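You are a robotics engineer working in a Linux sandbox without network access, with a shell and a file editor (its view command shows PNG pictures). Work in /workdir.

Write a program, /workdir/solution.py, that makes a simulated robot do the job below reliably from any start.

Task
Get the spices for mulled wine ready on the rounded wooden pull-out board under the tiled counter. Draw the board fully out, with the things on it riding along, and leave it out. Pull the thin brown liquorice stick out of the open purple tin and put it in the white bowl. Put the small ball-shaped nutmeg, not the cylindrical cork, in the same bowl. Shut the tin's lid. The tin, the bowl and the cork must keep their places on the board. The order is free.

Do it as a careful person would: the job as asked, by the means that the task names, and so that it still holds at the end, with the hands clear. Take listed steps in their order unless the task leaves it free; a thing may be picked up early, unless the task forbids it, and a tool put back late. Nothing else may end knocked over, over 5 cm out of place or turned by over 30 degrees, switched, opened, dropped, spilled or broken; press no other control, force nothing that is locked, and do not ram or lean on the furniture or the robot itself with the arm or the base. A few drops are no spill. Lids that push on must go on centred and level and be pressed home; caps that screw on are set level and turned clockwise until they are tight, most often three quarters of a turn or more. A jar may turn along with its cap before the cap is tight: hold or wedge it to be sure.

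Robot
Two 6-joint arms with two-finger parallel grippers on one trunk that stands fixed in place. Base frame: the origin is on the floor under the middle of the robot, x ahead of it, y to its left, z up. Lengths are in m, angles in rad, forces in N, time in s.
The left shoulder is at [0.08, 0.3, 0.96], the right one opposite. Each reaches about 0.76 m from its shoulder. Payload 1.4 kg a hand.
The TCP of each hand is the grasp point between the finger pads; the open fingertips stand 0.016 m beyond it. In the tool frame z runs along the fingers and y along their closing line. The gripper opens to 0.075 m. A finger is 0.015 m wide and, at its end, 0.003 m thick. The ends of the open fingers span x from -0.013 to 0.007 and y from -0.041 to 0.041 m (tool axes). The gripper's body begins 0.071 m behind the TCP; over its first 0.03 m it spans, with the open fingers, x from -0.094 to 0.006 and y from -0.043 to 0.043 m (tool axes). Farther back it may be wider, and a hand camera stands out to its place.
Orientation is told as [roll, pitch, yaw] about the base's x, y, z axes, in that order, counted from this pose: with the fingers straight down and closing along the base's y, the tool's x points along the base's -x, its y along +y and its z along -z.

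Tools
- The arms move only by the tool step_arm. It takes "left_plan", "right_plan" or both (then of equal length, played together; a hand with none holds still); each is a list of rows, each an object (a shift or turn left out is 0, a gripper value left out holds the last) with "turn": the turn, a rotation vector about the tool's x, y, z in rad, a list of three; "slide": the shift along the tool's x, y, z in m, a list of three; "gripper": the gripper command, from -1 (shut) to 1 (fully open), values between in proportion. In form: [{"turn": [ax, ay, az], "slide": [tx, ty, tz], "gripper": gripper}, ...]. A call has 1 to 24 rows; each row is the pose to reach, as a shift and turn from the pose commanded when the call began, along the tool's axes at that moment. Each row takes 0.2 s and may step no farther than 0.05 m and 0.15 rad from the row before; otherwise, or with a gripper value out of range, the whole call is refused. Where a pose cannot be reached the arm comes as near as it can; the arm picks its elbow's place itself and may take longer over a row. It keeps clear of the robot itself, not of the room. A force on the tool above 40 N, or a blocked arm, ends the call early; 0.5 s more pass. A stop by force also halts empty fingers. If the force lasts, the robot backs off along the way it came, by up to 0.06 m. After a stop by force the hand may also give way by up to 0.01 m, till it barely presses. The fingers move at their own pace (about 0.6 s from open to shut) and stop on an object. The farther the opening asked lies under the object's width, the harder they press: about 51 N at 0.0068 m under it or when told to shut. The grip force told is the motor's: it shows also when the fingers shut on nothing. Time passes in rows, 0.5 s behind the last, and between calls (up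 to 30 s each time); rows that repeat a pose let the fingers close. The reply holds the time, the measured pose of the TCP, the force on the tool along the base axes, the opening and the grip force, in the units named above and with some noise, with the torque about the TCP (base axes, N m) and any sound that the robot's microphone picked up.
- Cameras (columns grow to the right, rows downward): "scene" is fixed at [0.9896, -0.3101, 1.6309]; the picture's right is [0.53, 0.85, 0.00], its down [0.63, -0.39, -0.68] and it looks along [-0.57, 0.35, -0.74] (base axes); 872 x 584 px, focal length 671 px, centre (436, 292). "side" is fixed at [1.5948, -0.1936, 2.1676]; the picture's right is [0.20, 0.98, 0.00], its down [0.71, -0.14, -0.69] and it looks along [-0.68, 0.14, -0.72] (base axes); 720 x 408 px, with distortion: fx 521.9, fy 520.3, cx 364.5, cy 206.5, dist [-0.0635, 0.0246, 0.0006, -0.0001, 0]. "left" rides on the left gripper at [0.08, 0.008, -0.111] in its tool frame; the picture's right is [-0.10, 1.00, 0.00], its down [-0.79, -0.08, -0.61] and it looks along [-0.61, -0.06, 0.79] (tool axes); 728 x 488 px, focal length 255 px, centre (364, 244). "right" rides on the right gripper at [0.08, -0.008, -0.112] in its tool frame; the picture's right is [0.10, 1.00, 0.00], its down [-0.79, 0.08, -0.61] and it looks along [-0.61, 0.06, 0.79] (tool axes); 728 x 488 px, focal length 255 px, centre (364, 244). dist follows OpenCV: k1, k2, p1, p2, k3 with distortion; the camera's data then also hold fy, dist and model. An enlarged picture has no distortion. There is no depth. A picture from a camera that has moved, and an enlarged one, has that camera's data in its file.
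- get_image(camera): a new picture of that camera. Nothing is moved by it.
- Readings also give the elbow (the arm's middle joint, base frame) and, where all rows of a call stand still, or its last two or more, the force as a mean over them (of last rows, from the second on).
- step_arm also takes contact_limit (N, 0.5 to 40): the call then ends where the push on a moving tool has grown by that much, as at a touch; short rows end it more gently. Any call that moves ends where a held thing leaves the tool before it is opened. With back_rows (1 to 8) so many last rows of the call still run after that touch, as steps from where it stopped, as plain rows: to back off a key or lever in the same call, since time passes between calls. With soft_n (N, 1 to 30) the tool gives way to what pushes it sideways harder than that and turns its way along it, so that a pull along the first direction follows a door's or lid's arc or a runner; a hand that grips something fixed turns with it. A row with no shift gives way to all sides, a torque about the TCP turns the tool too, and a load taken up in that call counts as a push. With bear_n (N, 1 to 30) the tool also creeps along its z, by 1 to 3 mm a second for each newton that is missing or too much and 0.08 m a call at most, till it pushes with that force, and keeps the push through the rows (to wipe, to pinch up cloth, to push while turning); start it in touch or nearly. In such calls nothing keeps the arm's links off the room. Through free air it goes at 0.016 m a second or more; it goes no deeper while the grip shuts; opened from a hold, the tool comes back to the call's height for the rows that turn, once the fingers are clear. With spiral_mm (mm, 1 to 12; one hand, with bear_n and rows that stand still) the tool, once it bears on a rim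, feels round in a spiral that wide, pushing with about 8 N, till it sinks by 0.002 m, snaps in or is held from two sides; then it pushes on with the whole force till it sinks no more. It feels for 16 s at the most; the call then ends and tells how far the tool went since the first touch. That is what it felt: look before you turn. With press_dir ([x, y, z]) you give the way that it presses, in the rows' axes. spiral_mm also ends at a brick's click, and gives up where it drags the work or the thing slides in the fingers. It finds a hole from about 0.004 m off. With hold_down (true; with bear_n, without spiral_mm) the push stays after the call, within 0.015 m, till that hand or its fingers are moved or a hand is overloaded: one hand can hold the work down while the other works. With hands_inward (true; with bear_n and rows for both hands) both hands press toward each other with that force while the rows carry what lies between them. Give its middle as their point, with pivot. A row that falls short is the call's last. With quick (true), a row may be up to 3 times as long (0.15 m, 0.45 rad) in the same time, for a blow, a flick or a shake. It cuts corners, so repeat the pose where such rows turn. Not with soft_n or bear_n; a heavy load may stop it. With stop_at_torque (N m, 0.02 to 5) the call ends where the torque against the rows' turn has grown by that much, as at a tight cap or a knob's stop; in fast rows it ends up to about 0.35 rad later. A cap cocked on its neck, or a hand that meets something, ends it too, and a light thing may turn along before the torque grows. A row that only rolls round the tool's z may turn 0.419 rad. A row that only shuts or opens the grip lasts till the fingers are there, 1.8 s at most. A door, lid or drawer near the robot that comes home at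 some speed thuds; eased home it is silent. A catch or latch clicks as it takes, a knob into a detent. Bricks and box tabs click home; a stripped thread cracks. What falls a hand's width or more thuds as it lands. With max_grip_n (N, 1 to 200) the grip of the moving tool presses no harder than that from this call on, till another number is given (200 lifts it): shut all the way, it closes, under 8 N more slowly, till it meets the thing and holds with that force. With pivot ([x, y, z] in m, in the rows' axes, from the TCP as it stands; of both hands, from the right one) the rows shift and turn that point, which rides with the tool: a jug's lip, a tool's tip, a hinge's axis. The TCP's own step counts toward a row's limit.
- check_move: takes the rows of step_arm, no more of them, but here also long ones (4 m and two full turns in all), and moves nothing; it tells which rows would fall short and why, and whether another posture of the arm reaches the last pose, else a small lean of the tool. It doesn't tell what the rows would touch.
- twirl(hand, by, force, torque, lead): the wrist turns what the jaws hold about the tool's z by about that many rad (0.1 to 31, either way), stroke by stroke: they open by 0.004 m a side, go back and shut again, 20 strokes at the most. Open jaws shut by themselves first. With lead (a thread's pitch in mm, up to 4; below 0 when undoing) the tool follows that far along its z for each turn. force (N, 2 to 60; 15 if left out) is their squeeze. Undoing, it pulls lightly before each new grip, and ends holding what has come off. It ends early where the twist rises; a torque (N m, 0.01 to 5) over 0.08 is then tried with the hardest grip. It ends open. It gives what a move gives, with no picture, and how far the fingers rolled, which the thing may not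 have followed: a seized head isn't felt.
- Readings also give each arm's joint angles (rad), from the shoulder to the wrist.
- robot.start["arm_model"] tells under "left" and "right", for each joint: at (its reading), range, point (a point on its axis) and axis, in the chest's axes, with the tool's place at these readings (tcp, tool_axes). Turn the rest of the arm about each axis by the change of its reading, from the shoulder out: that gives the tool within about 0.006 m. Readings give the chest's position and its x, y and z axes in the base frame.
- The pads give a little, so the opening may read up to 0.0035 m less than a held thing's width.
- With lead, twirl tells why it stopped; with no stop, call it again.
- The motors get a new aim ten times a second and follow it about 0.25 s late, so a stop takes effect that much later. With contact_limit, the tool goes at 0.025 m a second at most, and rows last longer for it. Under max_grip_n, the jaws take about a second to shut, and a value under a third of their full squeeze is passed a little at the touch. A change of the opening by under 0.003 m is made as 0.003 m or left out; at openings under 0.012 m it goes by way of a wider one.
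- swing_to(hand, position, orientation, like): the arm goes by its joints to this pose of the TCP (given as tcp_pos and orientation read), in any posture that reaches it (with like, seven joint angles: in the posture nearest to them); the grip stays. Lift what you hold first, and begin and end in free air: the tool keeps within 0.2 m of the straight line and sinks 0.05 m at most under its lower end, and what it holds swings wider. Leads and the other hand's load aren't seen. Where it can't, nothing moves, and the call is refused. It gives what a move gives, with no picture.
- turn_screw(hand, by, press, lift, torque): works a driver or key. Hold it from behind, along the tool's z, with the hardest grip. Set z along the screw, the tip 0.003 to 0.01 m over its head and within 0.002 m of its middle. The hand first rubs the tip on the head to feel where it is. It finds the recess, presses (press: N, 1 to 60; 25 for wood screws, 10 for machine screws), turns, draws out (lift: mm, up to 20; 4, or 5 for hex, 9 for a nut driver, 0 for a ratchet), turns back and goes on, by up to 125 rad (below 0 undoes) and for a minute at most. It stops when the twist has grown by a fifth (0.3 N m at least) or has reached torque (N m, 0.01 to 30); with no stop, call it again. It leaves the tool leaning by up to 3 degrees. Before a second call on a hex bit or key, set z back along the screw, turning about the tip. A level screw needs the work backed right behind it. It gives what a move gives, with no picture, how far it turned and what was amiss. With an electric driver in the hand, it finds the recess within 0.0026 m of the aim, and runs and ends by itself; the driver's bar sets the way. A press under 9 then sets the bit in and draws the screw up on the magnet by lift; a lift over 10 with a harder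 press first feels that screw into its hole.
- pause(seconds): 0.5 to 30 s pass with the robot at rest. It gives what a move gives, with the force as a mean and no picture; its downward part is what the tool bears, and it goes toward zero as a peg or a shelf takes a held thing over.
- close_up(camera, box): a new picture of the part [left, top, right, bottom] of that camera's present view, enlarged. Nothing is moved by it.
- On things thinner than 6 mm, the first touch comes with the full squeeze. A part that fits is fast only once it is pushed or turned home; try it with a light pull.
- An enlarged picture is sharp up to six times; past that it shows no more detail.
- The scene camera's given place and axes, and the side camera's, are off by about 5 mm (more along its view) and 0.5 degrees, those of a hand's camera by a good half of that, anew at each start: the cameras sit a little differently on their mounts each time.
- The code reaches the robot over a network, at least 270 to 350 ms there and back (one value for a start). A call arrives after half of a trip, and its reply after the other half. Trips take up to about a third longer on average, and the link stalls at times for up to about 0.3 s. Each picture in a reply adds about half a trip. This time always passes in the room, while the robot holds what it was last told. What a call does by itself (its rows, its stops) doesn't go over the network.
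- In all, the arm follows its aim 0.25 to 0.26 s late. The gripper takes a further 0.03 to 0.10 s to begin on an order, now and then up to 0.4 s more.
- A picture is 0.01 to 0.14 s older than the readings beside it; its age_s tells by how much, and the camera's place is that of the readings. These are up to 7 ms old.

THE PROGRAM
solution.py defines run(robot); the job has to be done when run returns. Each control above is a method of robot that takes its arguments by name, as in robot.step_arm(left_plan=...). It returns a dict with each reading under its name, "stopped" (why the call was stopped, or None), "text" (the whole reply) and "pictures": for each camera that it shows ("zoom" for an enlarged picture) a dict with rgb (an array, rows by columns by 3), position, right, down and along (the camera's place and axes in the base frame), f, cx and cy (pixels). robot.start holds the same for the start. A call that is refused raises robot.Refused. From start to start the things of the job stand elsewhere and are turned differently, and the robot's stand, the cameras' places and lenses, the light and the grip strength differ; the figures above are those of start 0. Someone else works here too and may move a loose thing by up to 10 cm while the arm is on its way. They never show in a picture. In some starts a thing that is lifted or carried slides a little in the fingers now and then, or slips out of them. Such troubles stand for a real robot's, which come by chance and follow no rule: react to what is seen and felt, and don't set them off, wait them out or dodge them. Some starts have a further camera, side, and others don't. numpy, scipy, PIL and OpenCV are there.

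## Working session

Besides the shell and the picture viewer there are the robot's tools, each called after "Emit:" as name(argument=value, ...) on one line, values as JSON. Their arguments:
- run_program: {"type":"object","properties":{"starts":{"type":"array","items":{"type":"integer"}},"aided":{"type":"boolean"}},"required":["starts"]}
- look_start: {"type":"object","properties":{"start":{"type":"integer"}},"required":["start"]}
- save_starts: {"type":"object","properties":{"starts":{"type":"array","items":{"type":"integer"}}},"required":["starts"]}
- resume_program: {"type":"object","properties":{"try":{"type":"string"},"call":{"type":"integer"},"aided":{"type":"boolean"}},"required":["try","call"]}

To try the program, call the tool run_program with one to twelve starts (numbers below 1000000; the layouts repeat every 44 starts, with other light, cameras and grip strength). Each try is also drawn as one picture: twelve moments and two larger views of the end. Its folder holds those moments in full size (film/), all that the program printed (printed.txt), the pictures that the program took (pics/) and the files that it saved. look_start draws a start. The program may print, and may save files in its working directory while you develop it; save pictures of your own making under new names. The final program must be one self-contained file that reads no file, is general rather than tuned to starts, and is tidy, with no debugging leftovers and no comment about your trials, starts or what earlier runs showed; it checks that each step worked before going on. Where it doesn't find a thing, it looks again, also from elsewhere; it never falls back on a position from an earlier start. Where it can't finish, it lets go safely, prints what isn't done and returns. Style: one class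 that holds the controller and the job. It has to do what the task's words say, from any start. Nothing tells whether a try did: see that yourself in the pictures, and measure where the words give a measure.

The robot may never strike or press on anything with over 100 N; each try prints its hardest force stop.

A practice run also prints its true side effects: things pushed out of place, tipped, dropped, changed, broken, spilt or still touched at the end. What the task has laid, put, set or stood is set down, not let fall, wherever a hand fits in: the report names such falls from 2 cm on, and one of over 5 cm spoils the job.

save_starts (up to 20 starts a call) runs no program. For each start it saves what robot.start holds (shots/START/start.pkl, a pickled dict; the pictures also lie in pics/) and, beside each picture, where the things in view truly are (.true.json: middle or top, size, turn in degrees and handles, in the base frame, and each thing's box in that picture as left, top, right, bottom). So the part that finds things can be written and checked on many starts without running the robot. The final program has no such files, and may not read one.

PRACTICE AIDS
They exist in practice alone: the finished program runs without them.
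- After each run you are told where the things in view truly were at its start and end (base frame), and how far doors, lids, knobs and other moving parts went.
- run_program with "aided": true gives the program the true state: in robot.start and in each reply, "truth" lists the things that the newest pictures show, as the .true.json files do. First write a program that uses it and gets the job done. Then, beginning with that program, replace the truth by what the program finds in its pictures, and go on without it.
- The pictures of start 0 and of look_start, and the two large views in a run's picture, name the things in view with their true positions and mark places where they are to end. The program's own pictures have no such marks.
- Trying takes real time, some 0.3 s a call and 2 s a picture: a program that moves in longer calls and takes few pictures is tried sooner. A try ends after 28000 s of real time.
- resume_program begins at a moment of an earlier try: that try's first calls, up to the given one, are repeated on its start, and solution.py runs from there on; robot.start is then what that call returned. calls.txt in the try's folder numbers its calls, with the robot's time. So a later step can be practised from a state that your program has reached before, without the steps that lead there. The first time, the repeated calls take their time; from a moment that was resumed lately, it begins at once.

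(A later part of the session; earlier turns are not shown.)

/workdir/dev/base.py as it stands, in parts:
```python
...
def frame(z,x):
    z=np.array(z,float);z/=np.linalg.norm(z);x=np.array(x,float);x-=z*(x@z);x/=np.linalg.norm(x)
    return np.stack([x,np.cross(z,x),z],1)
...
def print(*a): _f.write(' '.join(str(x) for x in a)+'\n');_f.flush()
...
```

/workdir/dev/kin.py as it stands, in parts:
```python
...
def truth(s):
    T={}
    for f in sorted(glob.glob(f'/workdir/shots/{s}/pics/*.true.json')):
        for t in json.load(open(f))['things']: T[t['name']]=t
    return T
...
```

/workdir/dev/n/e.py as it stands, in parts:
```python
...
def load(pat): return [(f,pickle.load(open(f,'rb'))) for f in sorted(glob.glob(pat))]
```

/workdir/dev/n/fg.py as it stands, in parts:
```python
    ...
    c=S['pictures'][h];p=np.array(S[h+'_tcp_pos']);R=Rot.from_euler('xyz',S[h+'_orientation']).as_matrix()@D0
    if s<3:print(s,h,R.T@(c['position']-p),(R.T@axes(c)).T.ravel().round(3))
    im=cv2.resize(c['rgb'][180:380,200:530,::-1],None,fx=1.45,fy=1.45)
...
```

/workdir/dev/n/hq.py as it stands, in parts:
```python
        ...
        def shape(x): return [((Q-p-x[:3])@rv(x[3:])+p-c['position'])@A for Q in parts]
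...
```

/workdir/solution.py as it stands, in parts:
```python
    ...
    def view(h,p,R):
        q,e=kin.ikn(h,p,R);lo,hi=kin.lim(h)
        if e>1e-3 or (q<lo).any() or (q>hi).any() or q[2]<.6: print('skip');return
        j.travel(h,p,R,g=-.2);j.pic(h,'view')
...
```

View /workdir/dev/a.png

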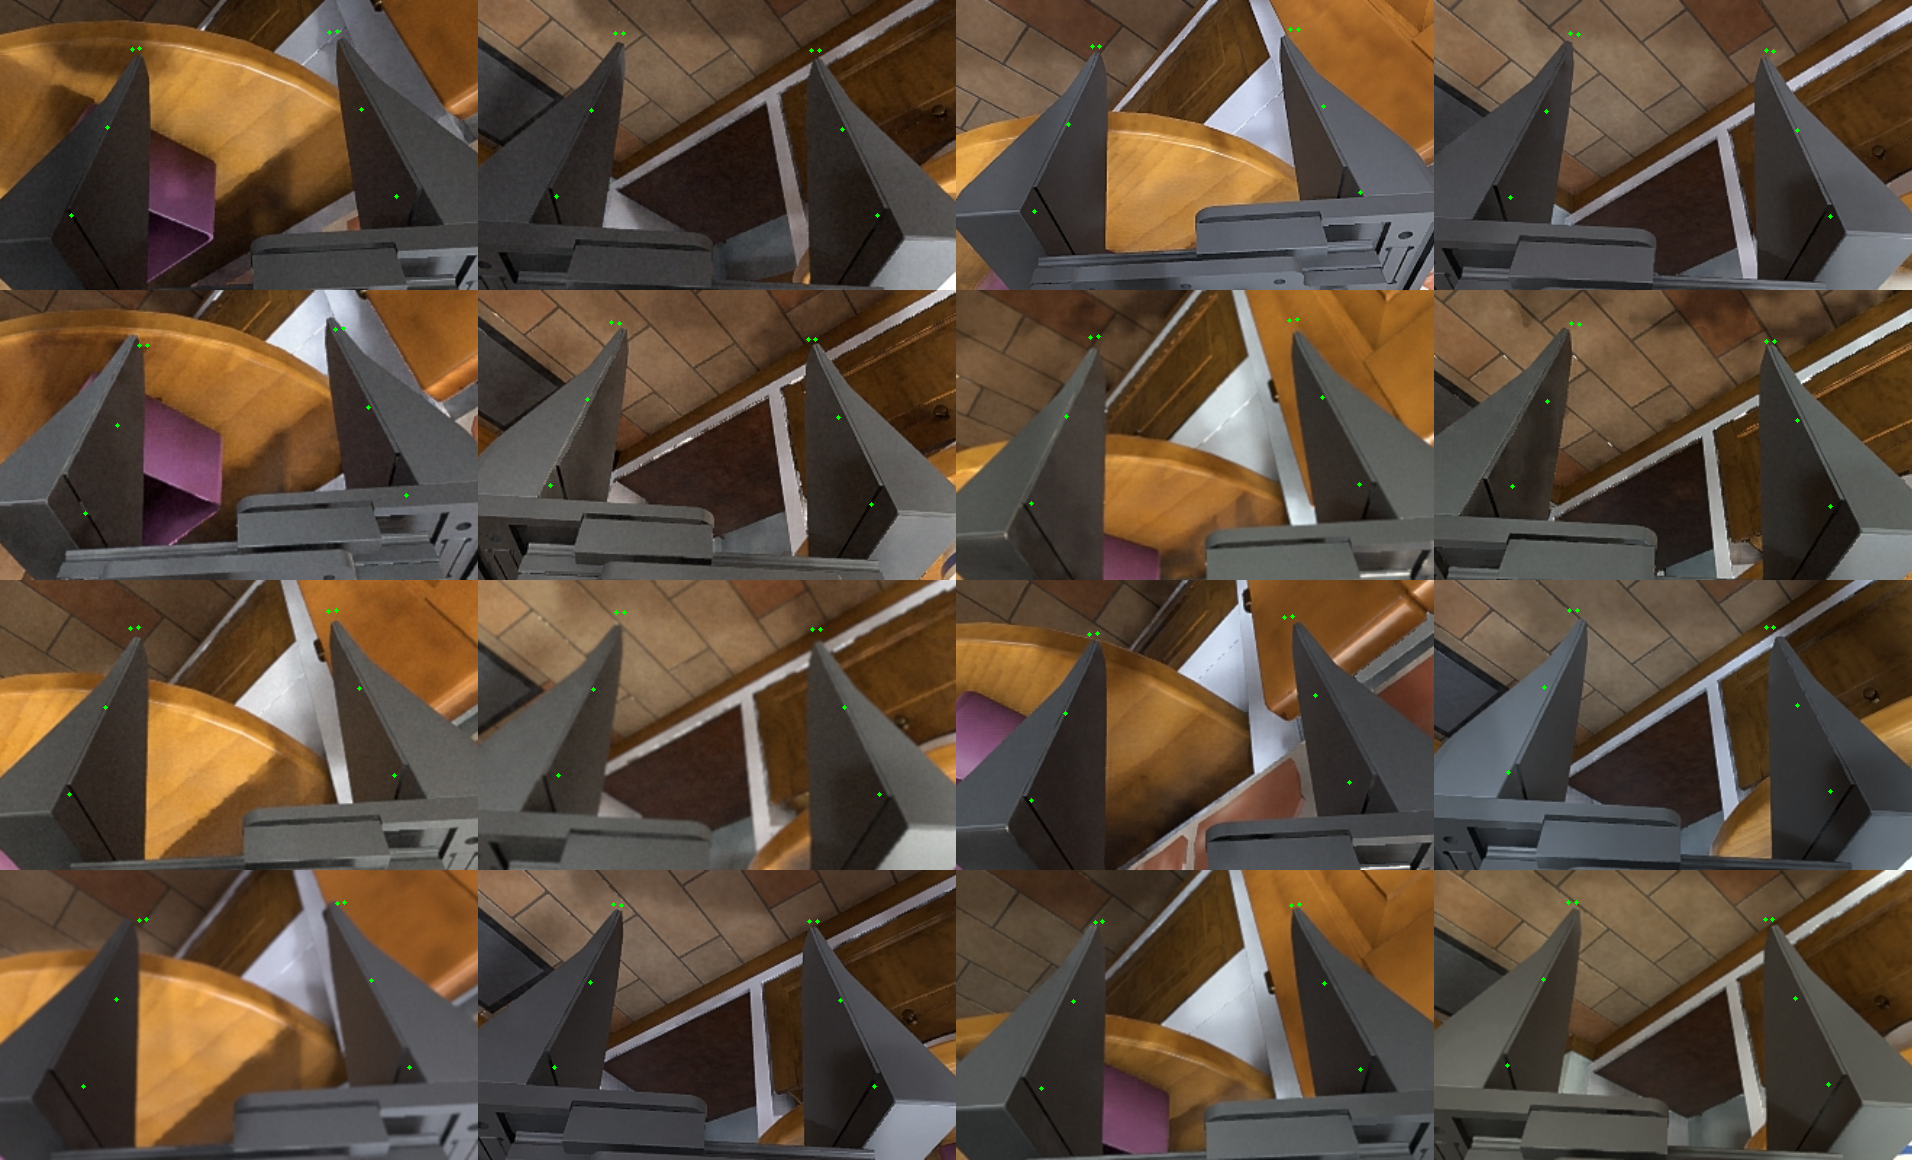

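```bash
cd /workdir/dev/n; cat > core.py <<'E'
import cv2
import numpy as np
from scipy.ndimage import map_coordinates
from scipy.spatial.transform import Rotation

AHEAD, LEFT, UP = np.eye(3)


def turn(vector):
    """Rotation matrices for rotation vectors."""
    vector = np.asarray(vector, float)
    return Rotation.from_rotvec(vector.reshape(-1, 3)).as_matrix().reshape(vector.shape + (3,))


def about(axis, angle):
    return pose(axes=turn(np.multiply.outer(angle, axis)))


def pose(place=(0, 0, 0), axes=np.eye(3)):
    place = np.asarray(place, float)
    matrix = np.zeros(np.broadcast_shapes(place.shape[:-1], axes.shape[:-2]) + (4, 4))
    matrix[..., :3, :3], matrix[..., :3, 3], matrix[..., 3, 3] = axes, place, 1
    return matrix


def apply(frame, points):
    return points @ frame[..., :3, :3].swapaxes(-1, -2) + frame[..., None, :3, 3]


def unit(vector):
    return vector / (np.linalg.norm(vector, axis=-1, keepdims=True) + 1e-12)


def grid(*values):
    """All combinations of the values, one to a row."""
    return np.stack(np.meshgrid(*values, indexing="ij"), -1).reshape(-1, len(values)).astype(float)


def lathe(profile, count=36):
    """Points on the rings (radius, height) of a round thing."""
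    angle = np.linspace(0, 2 * np.pi, count, endpoint=False)
    return np.vstack([np.c_[r * np.cos(angle), r * np.sin(angle), np.full(count, z)] for r, z in profile])


def rounded(xs, ys, zs, radius=0.0065):
    """Points round a box with rounded upright edges."""
    inset = np.array([radius, -radius])
    return (grid(xs + inset, ys + inset, zs)[:, None] + lathe([(radius, 0)], 8)).reshape(-1, 3)


def project(view, points):
    local = (points - view["frame"][:3, 3]) @ view["frame"][:3, :3]
    return local[..., :2] / np.maximum(local[..., 2:], 0.005) * view["f"] + view["centre"]


def sample(image, pixels, layer=None, order=1):
    where = [pixels[..., 1], pixels[..., 0]]
    if layer is not None:
        where.insert(0, np.broadcast_to(layer, pixels.shape[:-1]))
    return map_coordinates(image, where, order=order)


def cover(view, parts, grow=0):
    """The pixels that these convex parts cover."""
    mask = np.zeros(view["size"], np.uint8)
    for part in parts:
        part = part[(part - view["frame"][:3, 3]) @ view["frame"][:3, 2] > 0.005]
        if len(part) > 2:
            cv2.fillConvexPoly(mask, cv2.convexHull(np.round(project(view, part)).astype(np.int32)), 1)
    return cv2.dilate(mask, np.ones((2 * grow + 1,) * 2, np.uint8)) > 0


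def make_view(picture):
    logs = np.log(cv2.GaussianBlur(picture["rgb"].astype(np.float32), (0, 0), 0.8) + 12)
    red, green, blue = np.moveaxis(logs, -1, 0)
    purple = np.clip(np.minimum(red + blue - 2 * green, 2 * (red - green) + 0.1), -0.1, 0.6)
    axes = np.stack([picture[key] for key in ("right", "down", "along")], 1)
    return dict(frame=pose(picture["position"], axes), f=picture["f"], size=red.shape, logs=logs,rgb=picture['rgb'],
                centre=np.array([picture["cx"], picture["cy"]]) - 0.5,
                hues=np.stack([purple, np.minimum(blue - red, 0), np.maximum(green - blue, 0)]))


def outline(view, parts, hues, occluders=()):
    """Points on the outlines of convex parts, with their outward normals in the picture and their hue."""
    found = []
    for k, (part, hue) in enumerate(zip(parts, hues)):
        pixels = project(view, part)
        ring = cv2.convexHull(pixels.astype(np.float32), returnPoints=False)[:, 0]
        ring = np.append(ring, ring[0])
        sides = np.diff(pixels[ring], axis=0)
        run = np.append(0, np.cumsum(np.linalg.norm(sides, axis=1)))
        marks = np.arange(0, run[-1], 5)
        points = np.stack([np.interp(marks, run, values) for values in part[ring].T], 1)
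        normals = unit(sides[np.searchsorted(run, marks, "right") - 1, ::-1] * [1, -1])
        others = cover(view, [*parts[:k], *parts[k + 1:], *occluders], 2)
        at = project(view, points)
        keep = ~sample(others, at, order=0) & (np.abs(at - view["centre"]).max(1) < view["size"][1])
        found.append((points[keep], normals[keep], np.full(keep.sum(), hue)))
    return [np.concatenate(column) for column in zip(*found)]


def contrast(view, pixels, normals, hue, reach):
    step = sample(view["hues"], pixels - reach * normals, hue) - sample(view["hues"], pixels + reach * normals, hue)
    seen = sample(view["clear"], pixels - reach * normals, order=0) & sample(view["clear"], pixels + reach * normals, order=0)
    return step * seen, seen

RNG=np.random.default_rng(0)
def align(view, edges, twists, spread,dbg=None):
    """Moves an outline along the twists till it lies on the picture's edges."""
    points, normals, hue = edges
    motion = twists[:, :3] + np.cross(twists[:, 3:], points[:, None])
    stiffness, root = np.linalg.inv(spread), np.linalg.cholesky(spread)

    def pixels(shift):
        return project(view, points + np.einsum("...k,nkc->...nc", shift, motion))

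    shift = np.zeros(len(twists))
    for scale, reach in ((1, 12), (0.5, 9), (0.25, 6), (0.12, 4)):
        tries = np.vstack([shift, shift + scale * RNG.normal(size=(500, len(shift))) @ root.T])
        merit = np.clip(contrast(view, pixels(tries), normals, hue, reach)[0], -0.1, 0.35).sum(1)
        shift = tries[np.argmax(merit - 0.1 * (tries @ stiffness * tries).sum(1))]
    for reach in (10, 6, 4, 3, 2, 2):
        at, offsets = pixels(shift), np.arange(-2 * reach, 2 * reach + 1)
        slopes = ((pixels(shift + 1e-4 * np.eye(len(shift))) - at) * normals).sum(-1) / 1e-4
        step, seen = contrast(view, at + offsets[:, None, None] * normals, normals, hue, 1.5 + reach / 4)
        weight = np.maximum(step, 0) ** 3
        peak = offsets[(weight * np.exp(-0.5 * (offsets / reach) ** 2)[:, None]).argmax(0)]
        weight *= np.abs(offsets[:, None] - peak) <= 3
        miss = offsets @ weight / (weight.sum(0) + 1e-9)
        trust = np.minimum(weight.max(0) / 0.25 ** 3, 1) * seen[2 * reach]
        for _ in range(5):
            pull = slopes * trust / (1 + (2 * miss / reach) ** 2) ** 2 / (2 * reach ** 2)
            firmness = pull @ slopes.T + stiffness
            change = np.linalg.solve(firmness, pull @ miss - stiffness @ shift)
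            shift, miss = shift + change, miss - change @ slopes
    hits = ((np.abs(miss) < 2.5) & (trust > 0.2)).sum()
    if dbg is not None: dbg.update(at=pixels(shift),good=(np.abs(miss) < 2.5) & (trust > 0.2),seen=seen[2*reach],miss=miss,trust=trust,points=points)
    return shift, np.linalg.inv(firmness), hits / max(seen[2 * reach].sum(), 40)
def draw(view,*dbgs):
    im=view['rgb'][:,:,::-1].copy()
    for d in dbgs:
      for q,g,o in zip(d['at'],d['good'],d['seen']):
        if o:cv2.circle(im,(int(round(q[0])),int(round(q[1]))),1,(0,255,0) if g else (0,0,255),-1)
    return im
def mont(ims,cols,w,f='/workdir/dev/a.png',asp=.67):
    h=int(w*asp);o=[]
    for im in ims:
        k=min(w/im.shape[1],h/im.shape[0]);im=cv2.resize(im,None,fx=k,fy=k,interpolation=cv2.INTER_AREA);c=np.zeros((h,w,3),np.uint8);c[:min(h,im.shape[0]),:min(w,im.shape[1])]=im[:h,:w];o.append(c)
    while len(o)%cols:o.append(o[0]*0)
    cv2.imwrite(f,np.vstack([np.hstack(o[i:i+cols]) for i in range(0,len(o),cols)]))
E
cat > fg2.py <<'E'
from core import *
import pickle
np.set_printoptions(precision=4,suppress=True,linewidth=220)
D0=np.diag([-1.,1,-1])
# zoomed look at one finger with rays back-projected on the planes y=+-w/2 and x=0.006
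acc=[];mounts={'left':[],'right':[]}
for s in range(32):
  S=pickle.load(open(f'/workdir/shots/{s}/start.pkl','rb'))
  for h in ('left','right'):
    v=make_view(S['pictures'][h]);T=pose(S[h+'_tcp_pos'],Rotation.from_euler('xyz',S[h+'_orientation']).as_matrix()@D0)
    v['frame']=np.linalg.inv(T)@v['frame'];mounts[h].append(v['frame'])
    row=[]
    for sg in (1,-1):
        g=grid(np.arange(.024,-.076,-.00025),np.arange(-.08,.02,.00025));P=np.c_[g[:,1],np.full(len(g),sg*.0375),g[:,0]]
        row.append(cv2.remap(v['rgb'],project(v,P).reshape(400,400,2).astype(np.float32),None,1))
    for sg in (1,-1):
        g=grid(np.arange(.024,-.076,-.00025),np.arange(-.03,.07,.00025)[:400]);P=np.c_[np.full(len(g),.0045),sg*(.0375+g[:,1]),g[:,0]]
        row.append(cv2.remap(v['rgb'],project(v,P).reshape(400,400,2).astype(np.float32),None,1))
    acc.append(np.hstack(row))
for h in mounts:print(h,np.mean(mounts[h],0)[:3,3],np.std(mounts[h],0)[:3,3])
m=np.clip(np.mean(acc,0)*1.8,0,255).astype(np.uint8)[:,:,::-1].copy();one=np.clip(acc[6]*1.3,0,255).astype(np.uint8)[:,:,::-1].copy()
for im in (m,one):
  for k in range(10):
    y=int((.024-(.02-.01*k))/.00025);cv2.line(im,(0,y),(1600,y),(0,255,255) if k==2 else (90,90,0),1)
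  for k in range(40):cv2.line(im,(k*40,0),(k*40,400),(0,255,255) if k in(8,18,23,33) else (90,90,0),1)
cv2.imwrite('/workdir/dev/a.png',np.vstack([m,one]))
E
python3 fg2.py
```

```text
left [ 0.0799  0.0078 -0.1112] [0.0014 0.0011 0.0002]
right [ 0.0801 -0.0079 -0.112 ] [0.0004 0.0006 0.0002]
```

View /workdir/dev/a.png

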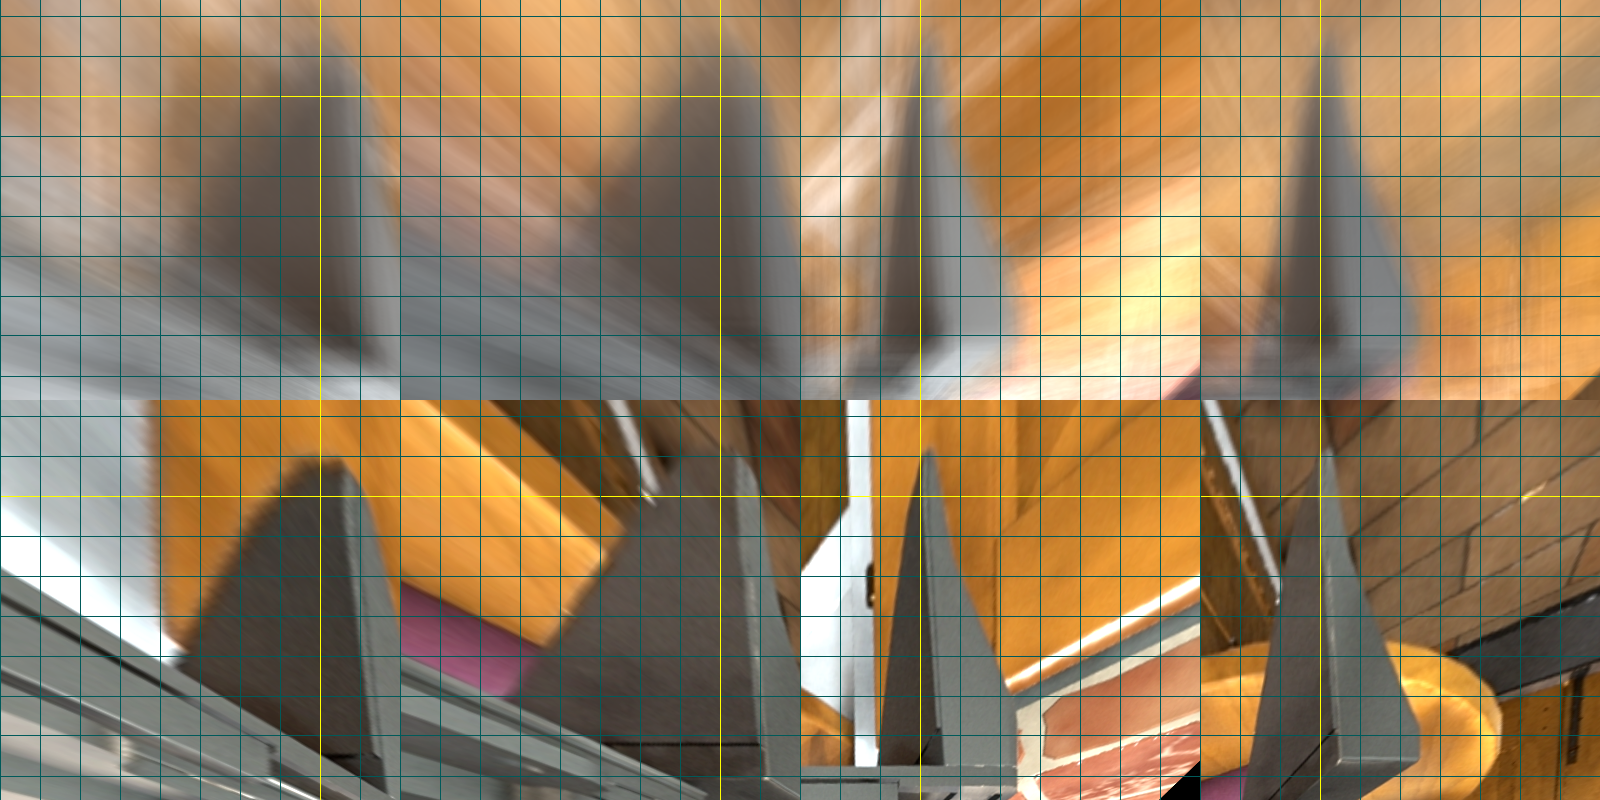

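```bash
cd /workdir/dev/n; cat > fg3.py <<'E'
from core import *
import pickle,time
np.set_printoptions(precision=4,suppress=True,linewidth=220)
D0=np.diag([-1.,1,-1])
def fingers(w,S):
    return [np.array([(x,sg*(w/2+y),z) for z,x0,x1,t in S[i:i+2] for x in (x0,x1) for y in (0,t)]) for sg in(1,-1) for i in range(len(S)-1)]
V=[]
for s in range(32):
  S=pickle.load(open(f'/workdir/shots/{s}/start.pkl','rb'))
  for h in ('left','right'):
    v=make_view(S['pictures'][h]);T=pose(S[h+'_tcp_pos'],Rotation.from_euler('xyz',S[h+'_orientation']).as_matrix()@D0)
    v['frame']=np.linalg.inv(T)@v['frame'];v['clear']=np.ones(v['size'],bool);del v['logs'];v['w']=S[h+'_gripper_width'];V.append(v)
SEC=np.array([(.014,-.005,.004,.002),(-.015,-.023,.006,.007),(-.052,-.05,.006,.022)])
free=[(0,0),(0,1),(0,3),(1,1),(1,3),(2,1),(2,3)]
for it in range(3):
  X=[];ims=[];DD=[];t0=time.time()
  for v in V:
    P=fingers(.075,SEC);d={}
    x,C,sc=align(v,outline(v,P,[1]*4),np.eye(6)[:3],np.eye(3)*.003**2,d);X.append(np.r_[x,sc]);DD.append(d)
    if it==2:ims.append(draw(v,d)[180:380,200:530])
  X=np.array(X);print(time.time()-t0,'mean',X.mean(0),'L',X[::2].mean(0),'R',X[1::2].mean(0),'sd',X.std(0),'min',X[:,3].min())
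  if it==2:break
  # refit the sections to the found edge points, with the mean shift taken out
  E=[]
  for v,d,x in zip(V,DD,X):
    p,n,_=outline(v,fingers(.075,SEC),[1]*4);g=d['good'];E.append((v,x[:3]-X[:,:3].mean(0),(d['at']+d['miss'][:,None]*n)[g][::2]))
  def res(a):
    S=SEC.copy()
    for k,ij in enumerate(free):S[ij]=a[k]
    r=[]
    for v,x,q in E[::2]+E[1::4]:
        H=[cv2.convexHull(project(v,p+x).astype(np.float32)) for p in fingers(.075,S)]
        r+=[max(cv2.pointPolygonTest(h,(float(a_),float(b_)),True) for h in H) for a_,b_ in q]
    return np.array(r)
  from scipy.optimize import least_squares
  a=least_squares(res,[SEC[ij] for ij in free],diff_step=.03,loss='soft_l1',max_nfev=8)
  for k,ij in enumerate(free):SEC[ij]=a.x[k]
  print(SEC,np.sqrt(np.mean(a.fun**2)))
print((X*[1000,1000,1000,1]).round(1)[:12])
mont(ims[:12],4,480,asp=.6)
E
python3 fg3.py
```

```text
4.38152813911438 mean [ 0.0011 -0.0002  0.0008  0.4172] L [ 0.0011 -0.0001  0.0007  0.4288] R [ 0.0012 -0.0003  0.0008  0.4056] sd [0.0017 0.0019 0.001  0.1044] min 0.09815950920245399
[[ 0.0161 -0.0017  0.004   0.0038]
 [-0.015  -0.0244  0.006   0.0084]
 [-0.052  -0.0488  0.006   0.0237]] 0.9589190742773945
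4.550279378890991 mean [ 0.0001 -0.0002  0.0005  0.4328] L [ 0.0002 -0.0002  0.0005  0.4461] R [-0.     -0.0002  0.0006  0.4194] sd [0.002  0.0019 0.001  0.0963] min 0.12574850299401197
[[ 0.0167 -0.0016  0.004   0.004 ]
 [-0.015  -0.0254  0.006   0.0087]
 [-0.052  -0.049   0.006   0.024 ]] 0.9932616169878662
4.738888502120972 mean [-0.0001 -0.0002  0.0003  0.4404] L [ 0.0001 -0.0001  0.0002  0.4507] R [-0.0002 -0.0002  0.0005  0.4301] sd [0.002  0.002  0.0011 0.0891] min 0.1301775147928994
[[-0.1  2.3 -1.   0.3]
 [-1.2  0.8  0.6  0.5]
 [-2.6 -1.7  0.8  0.4]
 [-0.9 -1.5  0.3  0.5]
 [ 0.  -3.1  0.   0.1]
 [-1.1  2.7  2.1  0.5]
 [-1.7  0.6 -1.5  0.5]
 [ 1.5 -1.1  0.4  0.5]
 [-1.8  0.8 -0.9  0.5]
 [-2.3  0.4  0.5  0.5]
 [ 0.9  2.  -1.6  0.5]
 [-1.6  3.7  1.3  0.5]]
```

View /workdir/dev/a.png

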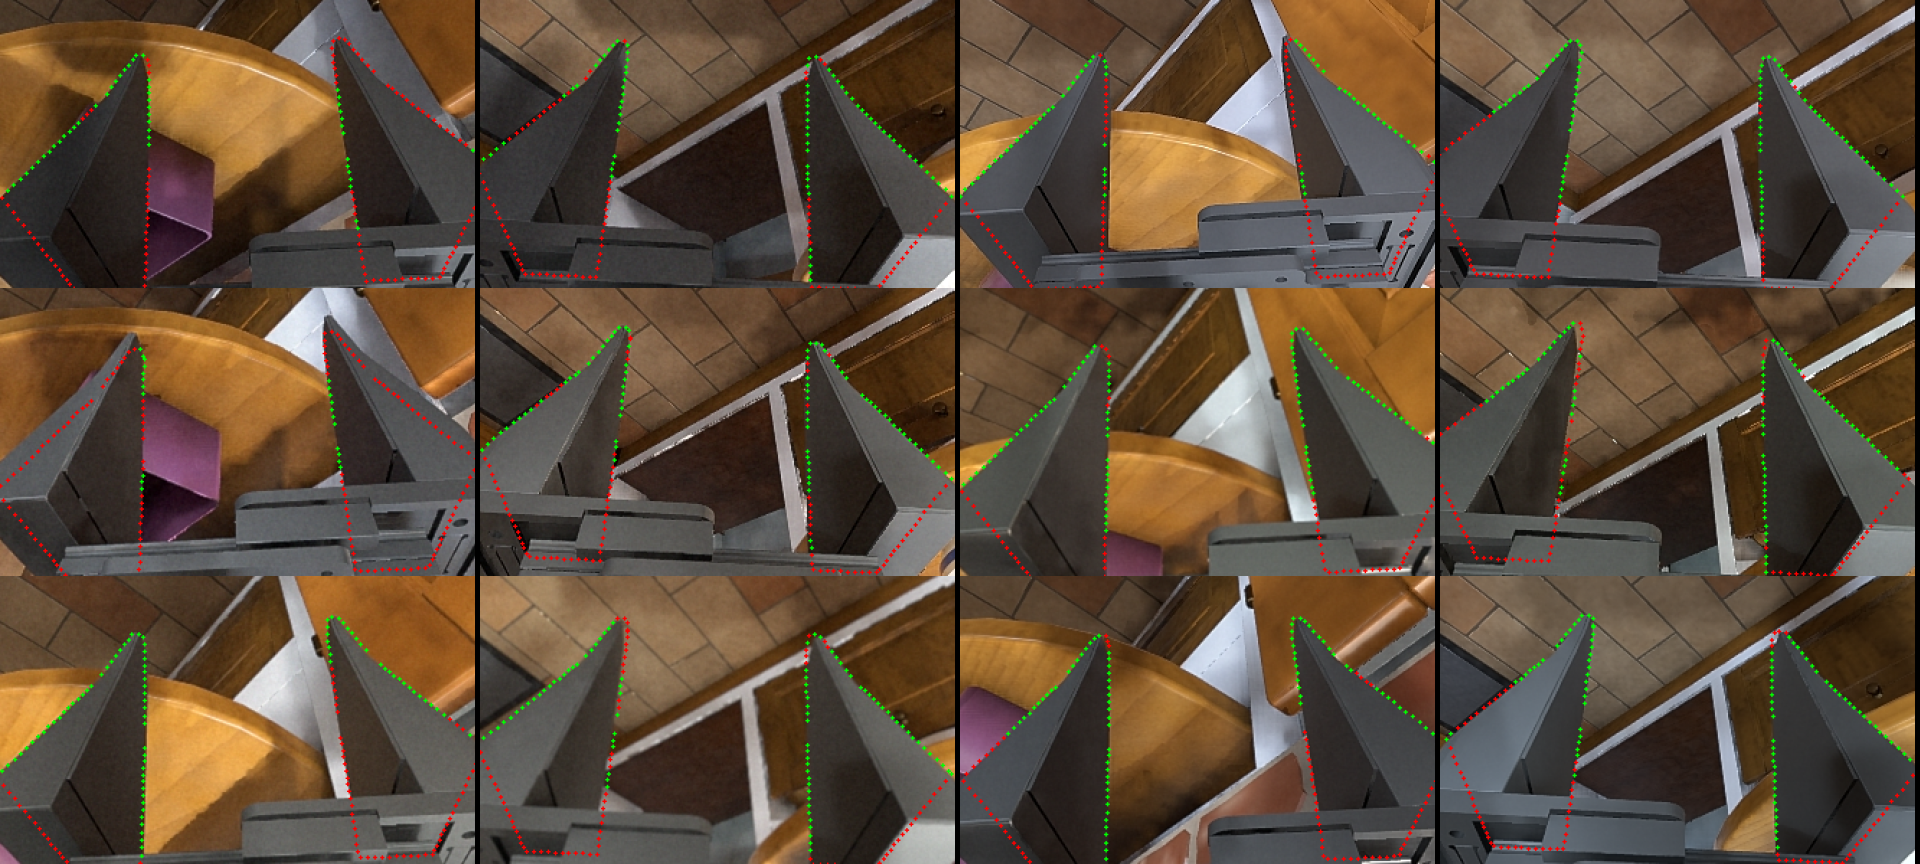

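```bash
cd /workdir/dev/n; sed -i 's|\*\* 2) \*\* 2 / (2 \* reach \*\* 2)|** 2) ** 2 / (3 * reach)|' core.py; grep -n "3 \* reach" core.py; cat > sh.py <<'E'
from core import *
import pickle,time,glob
np.set_printoptions(precision=4,suppress=True,linewidth=220)
D0=np.diag([-1.,1,-1]);U=np.array([-1,-1,0])/2**.5; V=np.array([1,-1,0])/2**.5
YAW=turn([0,0,np.radians(-135)])
def tin(a): return [rounded((-.055,.055),(-.0697,.0697),(0,.064)),apply(pose([.056,0,.066])@about(LEFT,a),rounded((-.111,.001),(-.07,.07),(0,.006)))]
PRO=[(.035,0),(.048,.012),(.064,.03),(.071,.046),(.075,.061)]
def board(R=.312):
    p=lathe([(R,0),(R,-.028)],90);return p[p[:,0]>=-.01]
ims=[]
for f in sorted(glob.glob('/workdir/runs/007_*/o*.pkl')):
    o=pickle.load(open(f,'rb'))
    if o['tag']!='board':continue
    v=make_view(o['pictures']['zoom']);v['clear']=np.ones(v['size'],bool);T=o['T']
    t=np.r_[T['sweet tin']['centre'][:2],.8];b=np.r_[T['soup bowl']['centre'][:2],.8];h=np.r_[T['pull-out board']['handles'][0][:2],.8]
    P=[apply(pose(t,YAW),p) for p in tin(np.radians(110))];B=lathe(PRO)+b
    d1={};x,C,sc=align(v,outline(v,P,[0,0],[B]),np.eye(6)[:2],np.eye(2)*.015**2,d1);sh=np.r_[x,0];P=[p+sh for p in P];B=B+sh
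    d2={};x2,C,sc2=align(v,outline(v,[B],[1],P),np.eye(6)[:2],np.eye(2)*.015**2,d2)
    S=apply(pose(h-.312*U+sh,YAW),board());d3={};x3,C,sc3=align(v,outline(v,[S],[2],P+[B]),np.eye(6)[:2],np.eye(2)*.015**2,d3)
    print(f[-22:],x,round(sc,2),x2,round(sc2,2),x3,round(sc3,2),T['pull-out board']['now'])
    im=draw(v,d1,d2,d3)
    for z,col in((.9,(255,255,0)),(.85,(255,0,255))):
      for k in np.linspace(-.4,.4,60):
        q=project(v,h+sh-(.25+T['pull-out board']['now'])*U+k*V+(z-.8)*UP);cv2.circle(im,tuple(int(a) for a in q),2,col,-1)
    ims.append(im)
mont(ims,2,872)
E
python3 sh.py
```

```text
132:            pull = slopes * trust / (1 + (2 * miss / reach) ** 2) ** 2 / (3 * reach)
s/007_start10/o010.pkl [ 0.0085 -0.0016] 0.98 [-0.001   0.0025] 1.0 [-0.0173 -0.0164] 0.29 0.05
s/007_start15/o010.pkl [ 0.0031 -0.0068] 0.93 [ 0.0003 -0.0019] 0.99 [0.0161 0.0209] 0.25 0.05
ns/007_start2/o010.pkl [-0.0123  0.0075] 0.91 [-0.0004 -0.0025] 0.97 [-0.0047 -0.0038] 0.37 0.05
s/007_start24/o010.pkl [-0.0161  0.0061] 0.59 [-0.0001 -0.0021] 0.89 [-0.0091  0.009 ] 0.31 0.05
ns/007_start4/o010.pkl [ 0.0077 -0.0001] 0.72 [-0.0004 -0.0004] 0.93 [ 0.0098 -0.0079] 0.31 0.2
ns/007_start9/o010.pkl [0.0042 0.0075] 0.94 [ 0.0023 -0.0011] 0.77 [0.0071 0.0092] 0.26 0.05
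```

View /workdir/dev/a.png

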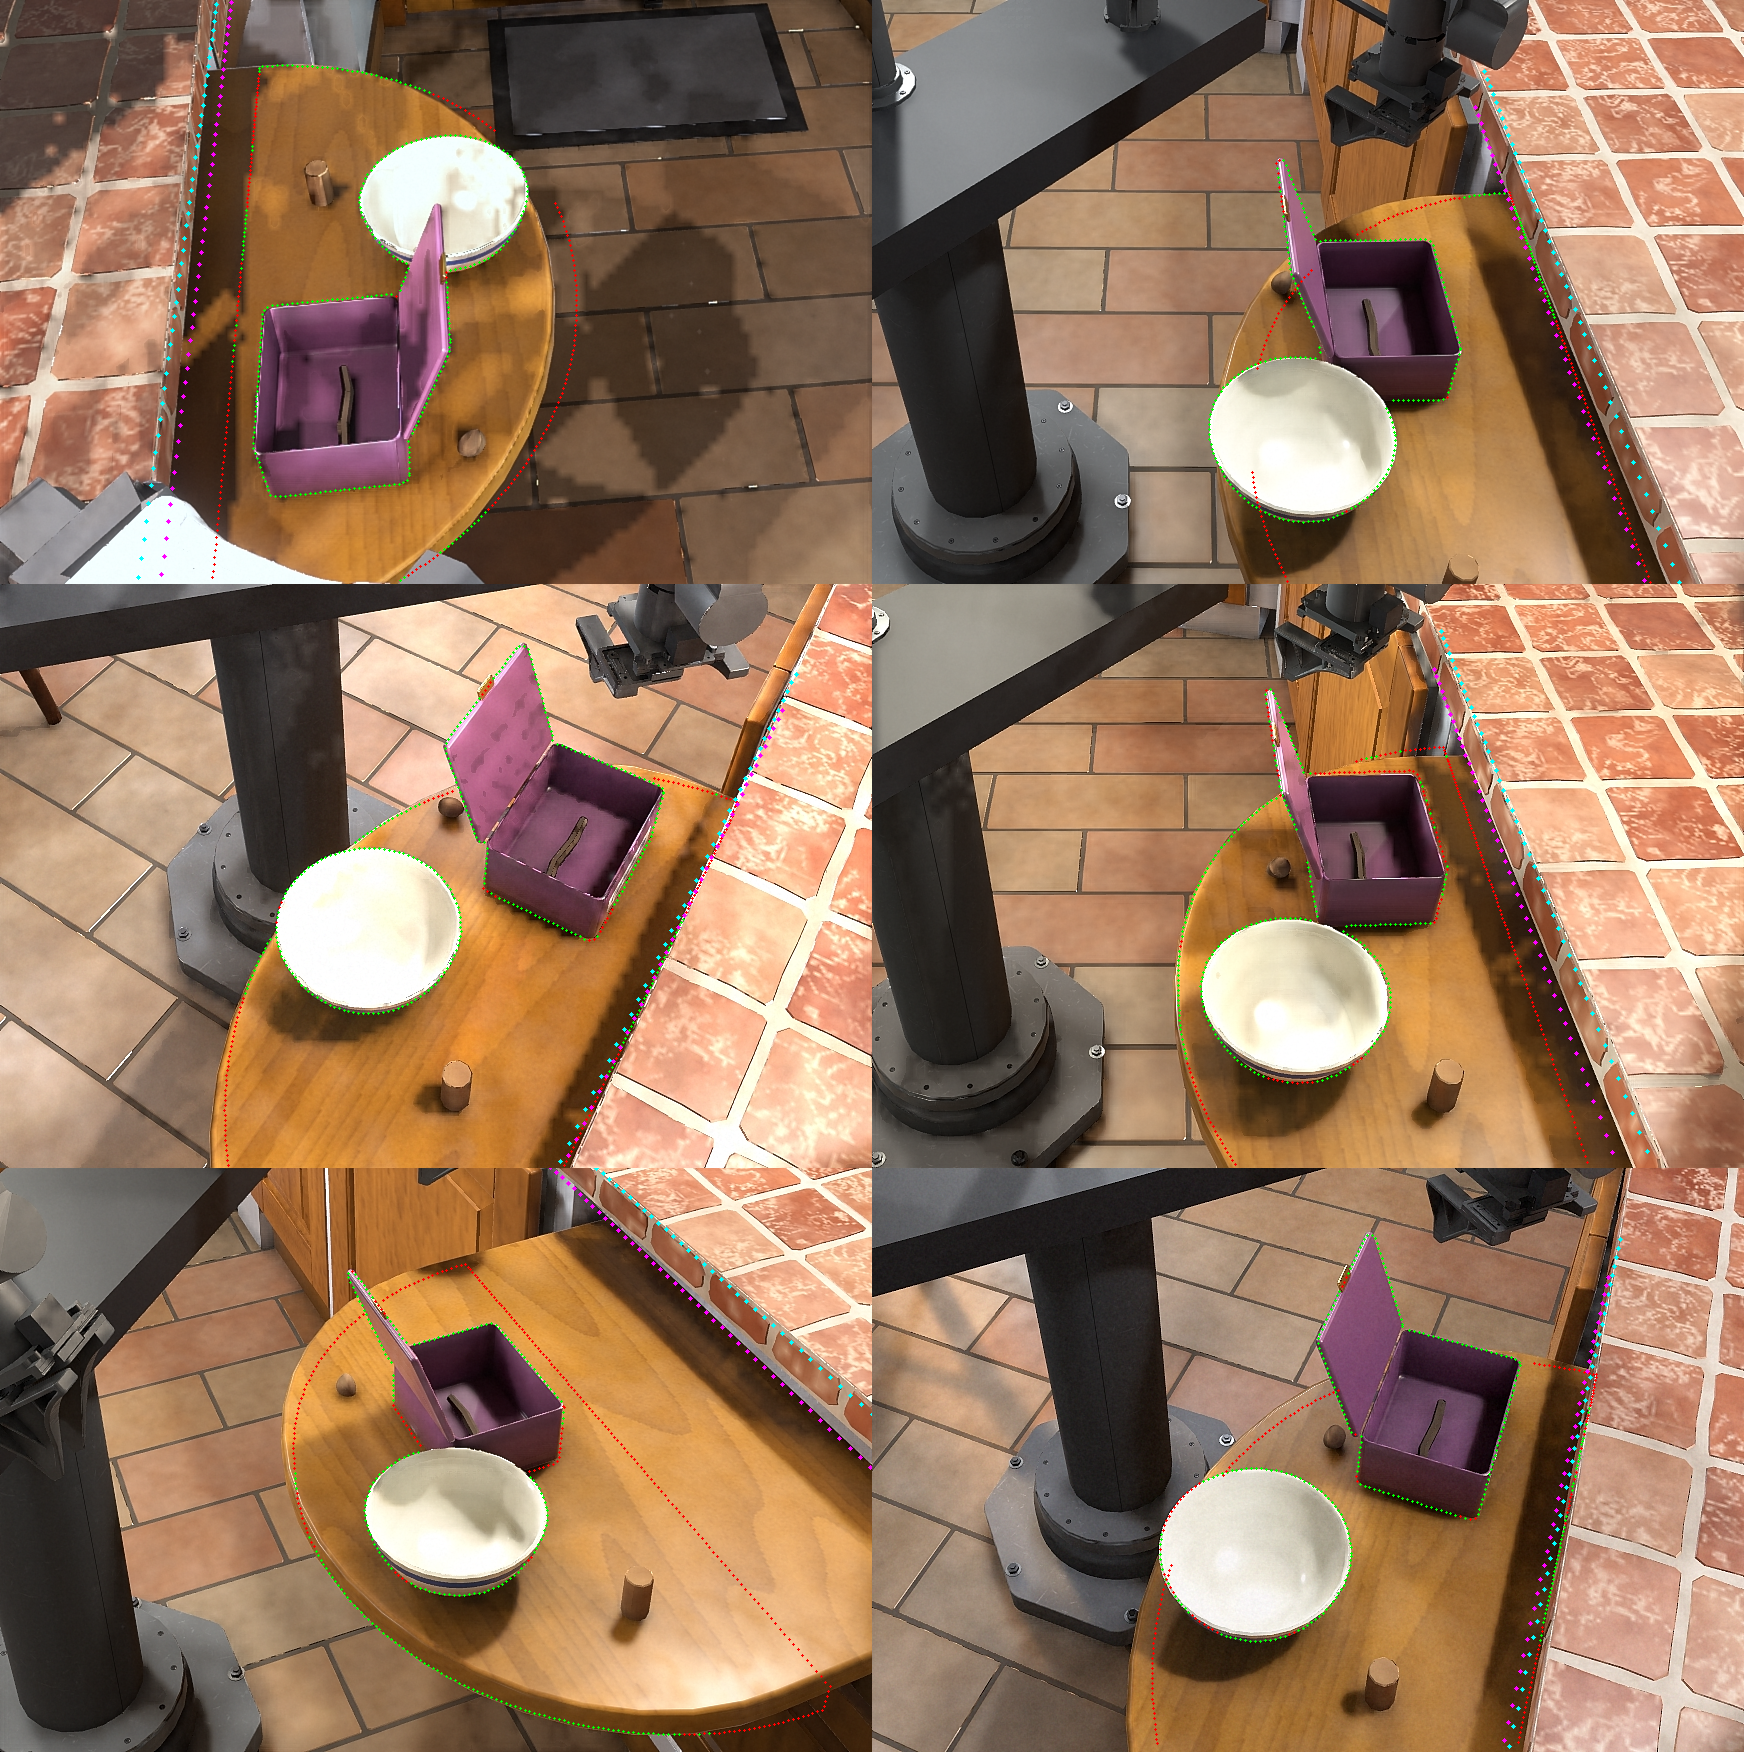

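```bash
cd /workdir/dev/n; cat > sh2.py <<'E'
from core import *
import pickle,time,glob,sys
sys.path.insert(0,'..');import kin
np.set_printoptions(precision=4,suppress=True,linewidth=220)
U=np.array([-1,-1,0])/2**.5; V=np.array([1,-1,0])/2**.5
YAW=turn([0,0,np.radians(-135)])
def tin(a): return [rounded((-.055,.055),(-.0697,.0697),(0,.064)),apply(pose([.056,0,.066])@about(LEFT,a),rounded((-.111,.001),(-.07,.07),(0,.006)))]
acc=[];W=[]
for s in range(32):
    S=pickle.load(open(f'/workdir/shots/{s}/start.pkl','rb'));T=kin.truth(s)
    v=make_view(S['pictures']['scene']);v['clear']=np.ones(v['size'],bool)
    t=np.r_[T['sweet tin']['centre'][:2],.8];h=np.r_[T['pull-out board']['handles'][0][:2],.8]
    P=[apply(pose(t,YAW),p) for p in tin(np.radians(110))]
    x,C,sc=align(v,outline(v,P,[0,0]),np.eye(6)[:3],np.diag([.015,.015,.006])**2);print(s,(x*1000).round(),round(sc,2),end=' | ')
    g=grid(np.arange(-.4,.05,.0005),np.arange(-.4,.4,.0005));px=project(v,h+x+g[:,:1]*U+g[:,1:]*V).reshape(900,1600,2).astype(np.float32)
    im=cv2.remap(v['rgb'],px,None,1).astype(np.float32);m=cv2.remap(np.ones(v['size'],np.uint8),px,None,0)
    if (v['frame'][:3,3]-h)@U<-.1: acc.append(im);W.append(m)
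im=(np.sum(acc,0)/(np.sum(W,0)[...,None]+1e-3)).astype(np.uint8)[:,:,::-1].copy()
for R,col in((.312,(0,0,255)),(.34,(0,255,0)),(.36,(255,0,0))):
    for a in np.linspace(-1.57,1.57,90):cv2.circle(im,(int(800+R*np.sin(a)*2000),int(800+R*(np.cos(a)-1)*2000)),2,col,-1)
cv2.imwrite('/workdir/dev/a.png',im)
E
python3 sh2.py
```

```text
0 [-5.  8.  0.] 0.98 | 1 [11. 10. -5.] 0.89 | 2 [-13.   8.  -0.] 0.85 | 3 [ 5. -1. -0.] 0.93 | 4 [ 8.  3. -1.] 0.72 | 5 [-7.  2. -2.] 0.96 | 6 [ -4. -12.  -3.] 0.8 | 7 [-12.  -4.  -5.] 0.84 | 8 [-0.  7.  2.] 0.87 | 9 [ 3.  8. -0.] 0.99 | 10 [ 8. -1. -0.] 0.97 | 11 [-5. 10. -1.] 0.86 | 12 [-11.   2.  -3.] 0.97 | 13 [-8.  8. -4.] 0.86 | 14 [ 4.  7. -4.] 0.85 | 15 [ 2. -4. -4.] 0.78 | 16 [ 4.  6. -2.] 0.93 | 17 [ 3. -8. -4.] 0.72 | 18 [-2.  9. -6.] 0.95 | 19 [-12.   5.  -1.] 0.9 | 20 [13. -1. -1.] 0.94 | 21 [-7. -1. -1.] 0.85 | 22 [7. 7. 1.] 0.99 | 23 [-4.  6. -5.] 0.84 | 24 [-15.   6.   0.] 0.78 | 25 [ 7. 12. -2.] 0.91 | 26 [ 0. -3. -2.] 0.74 | 27 [-2.  3. -3.] 0.84 | 28 [ 1.  7. -2.] 0.86 | 29 [ 3. -5. -2.] 0.83 | 30 [ 4.  8. -4.] 0.9 | 31 [ 2. -0. -3.] 0.76 | 
```

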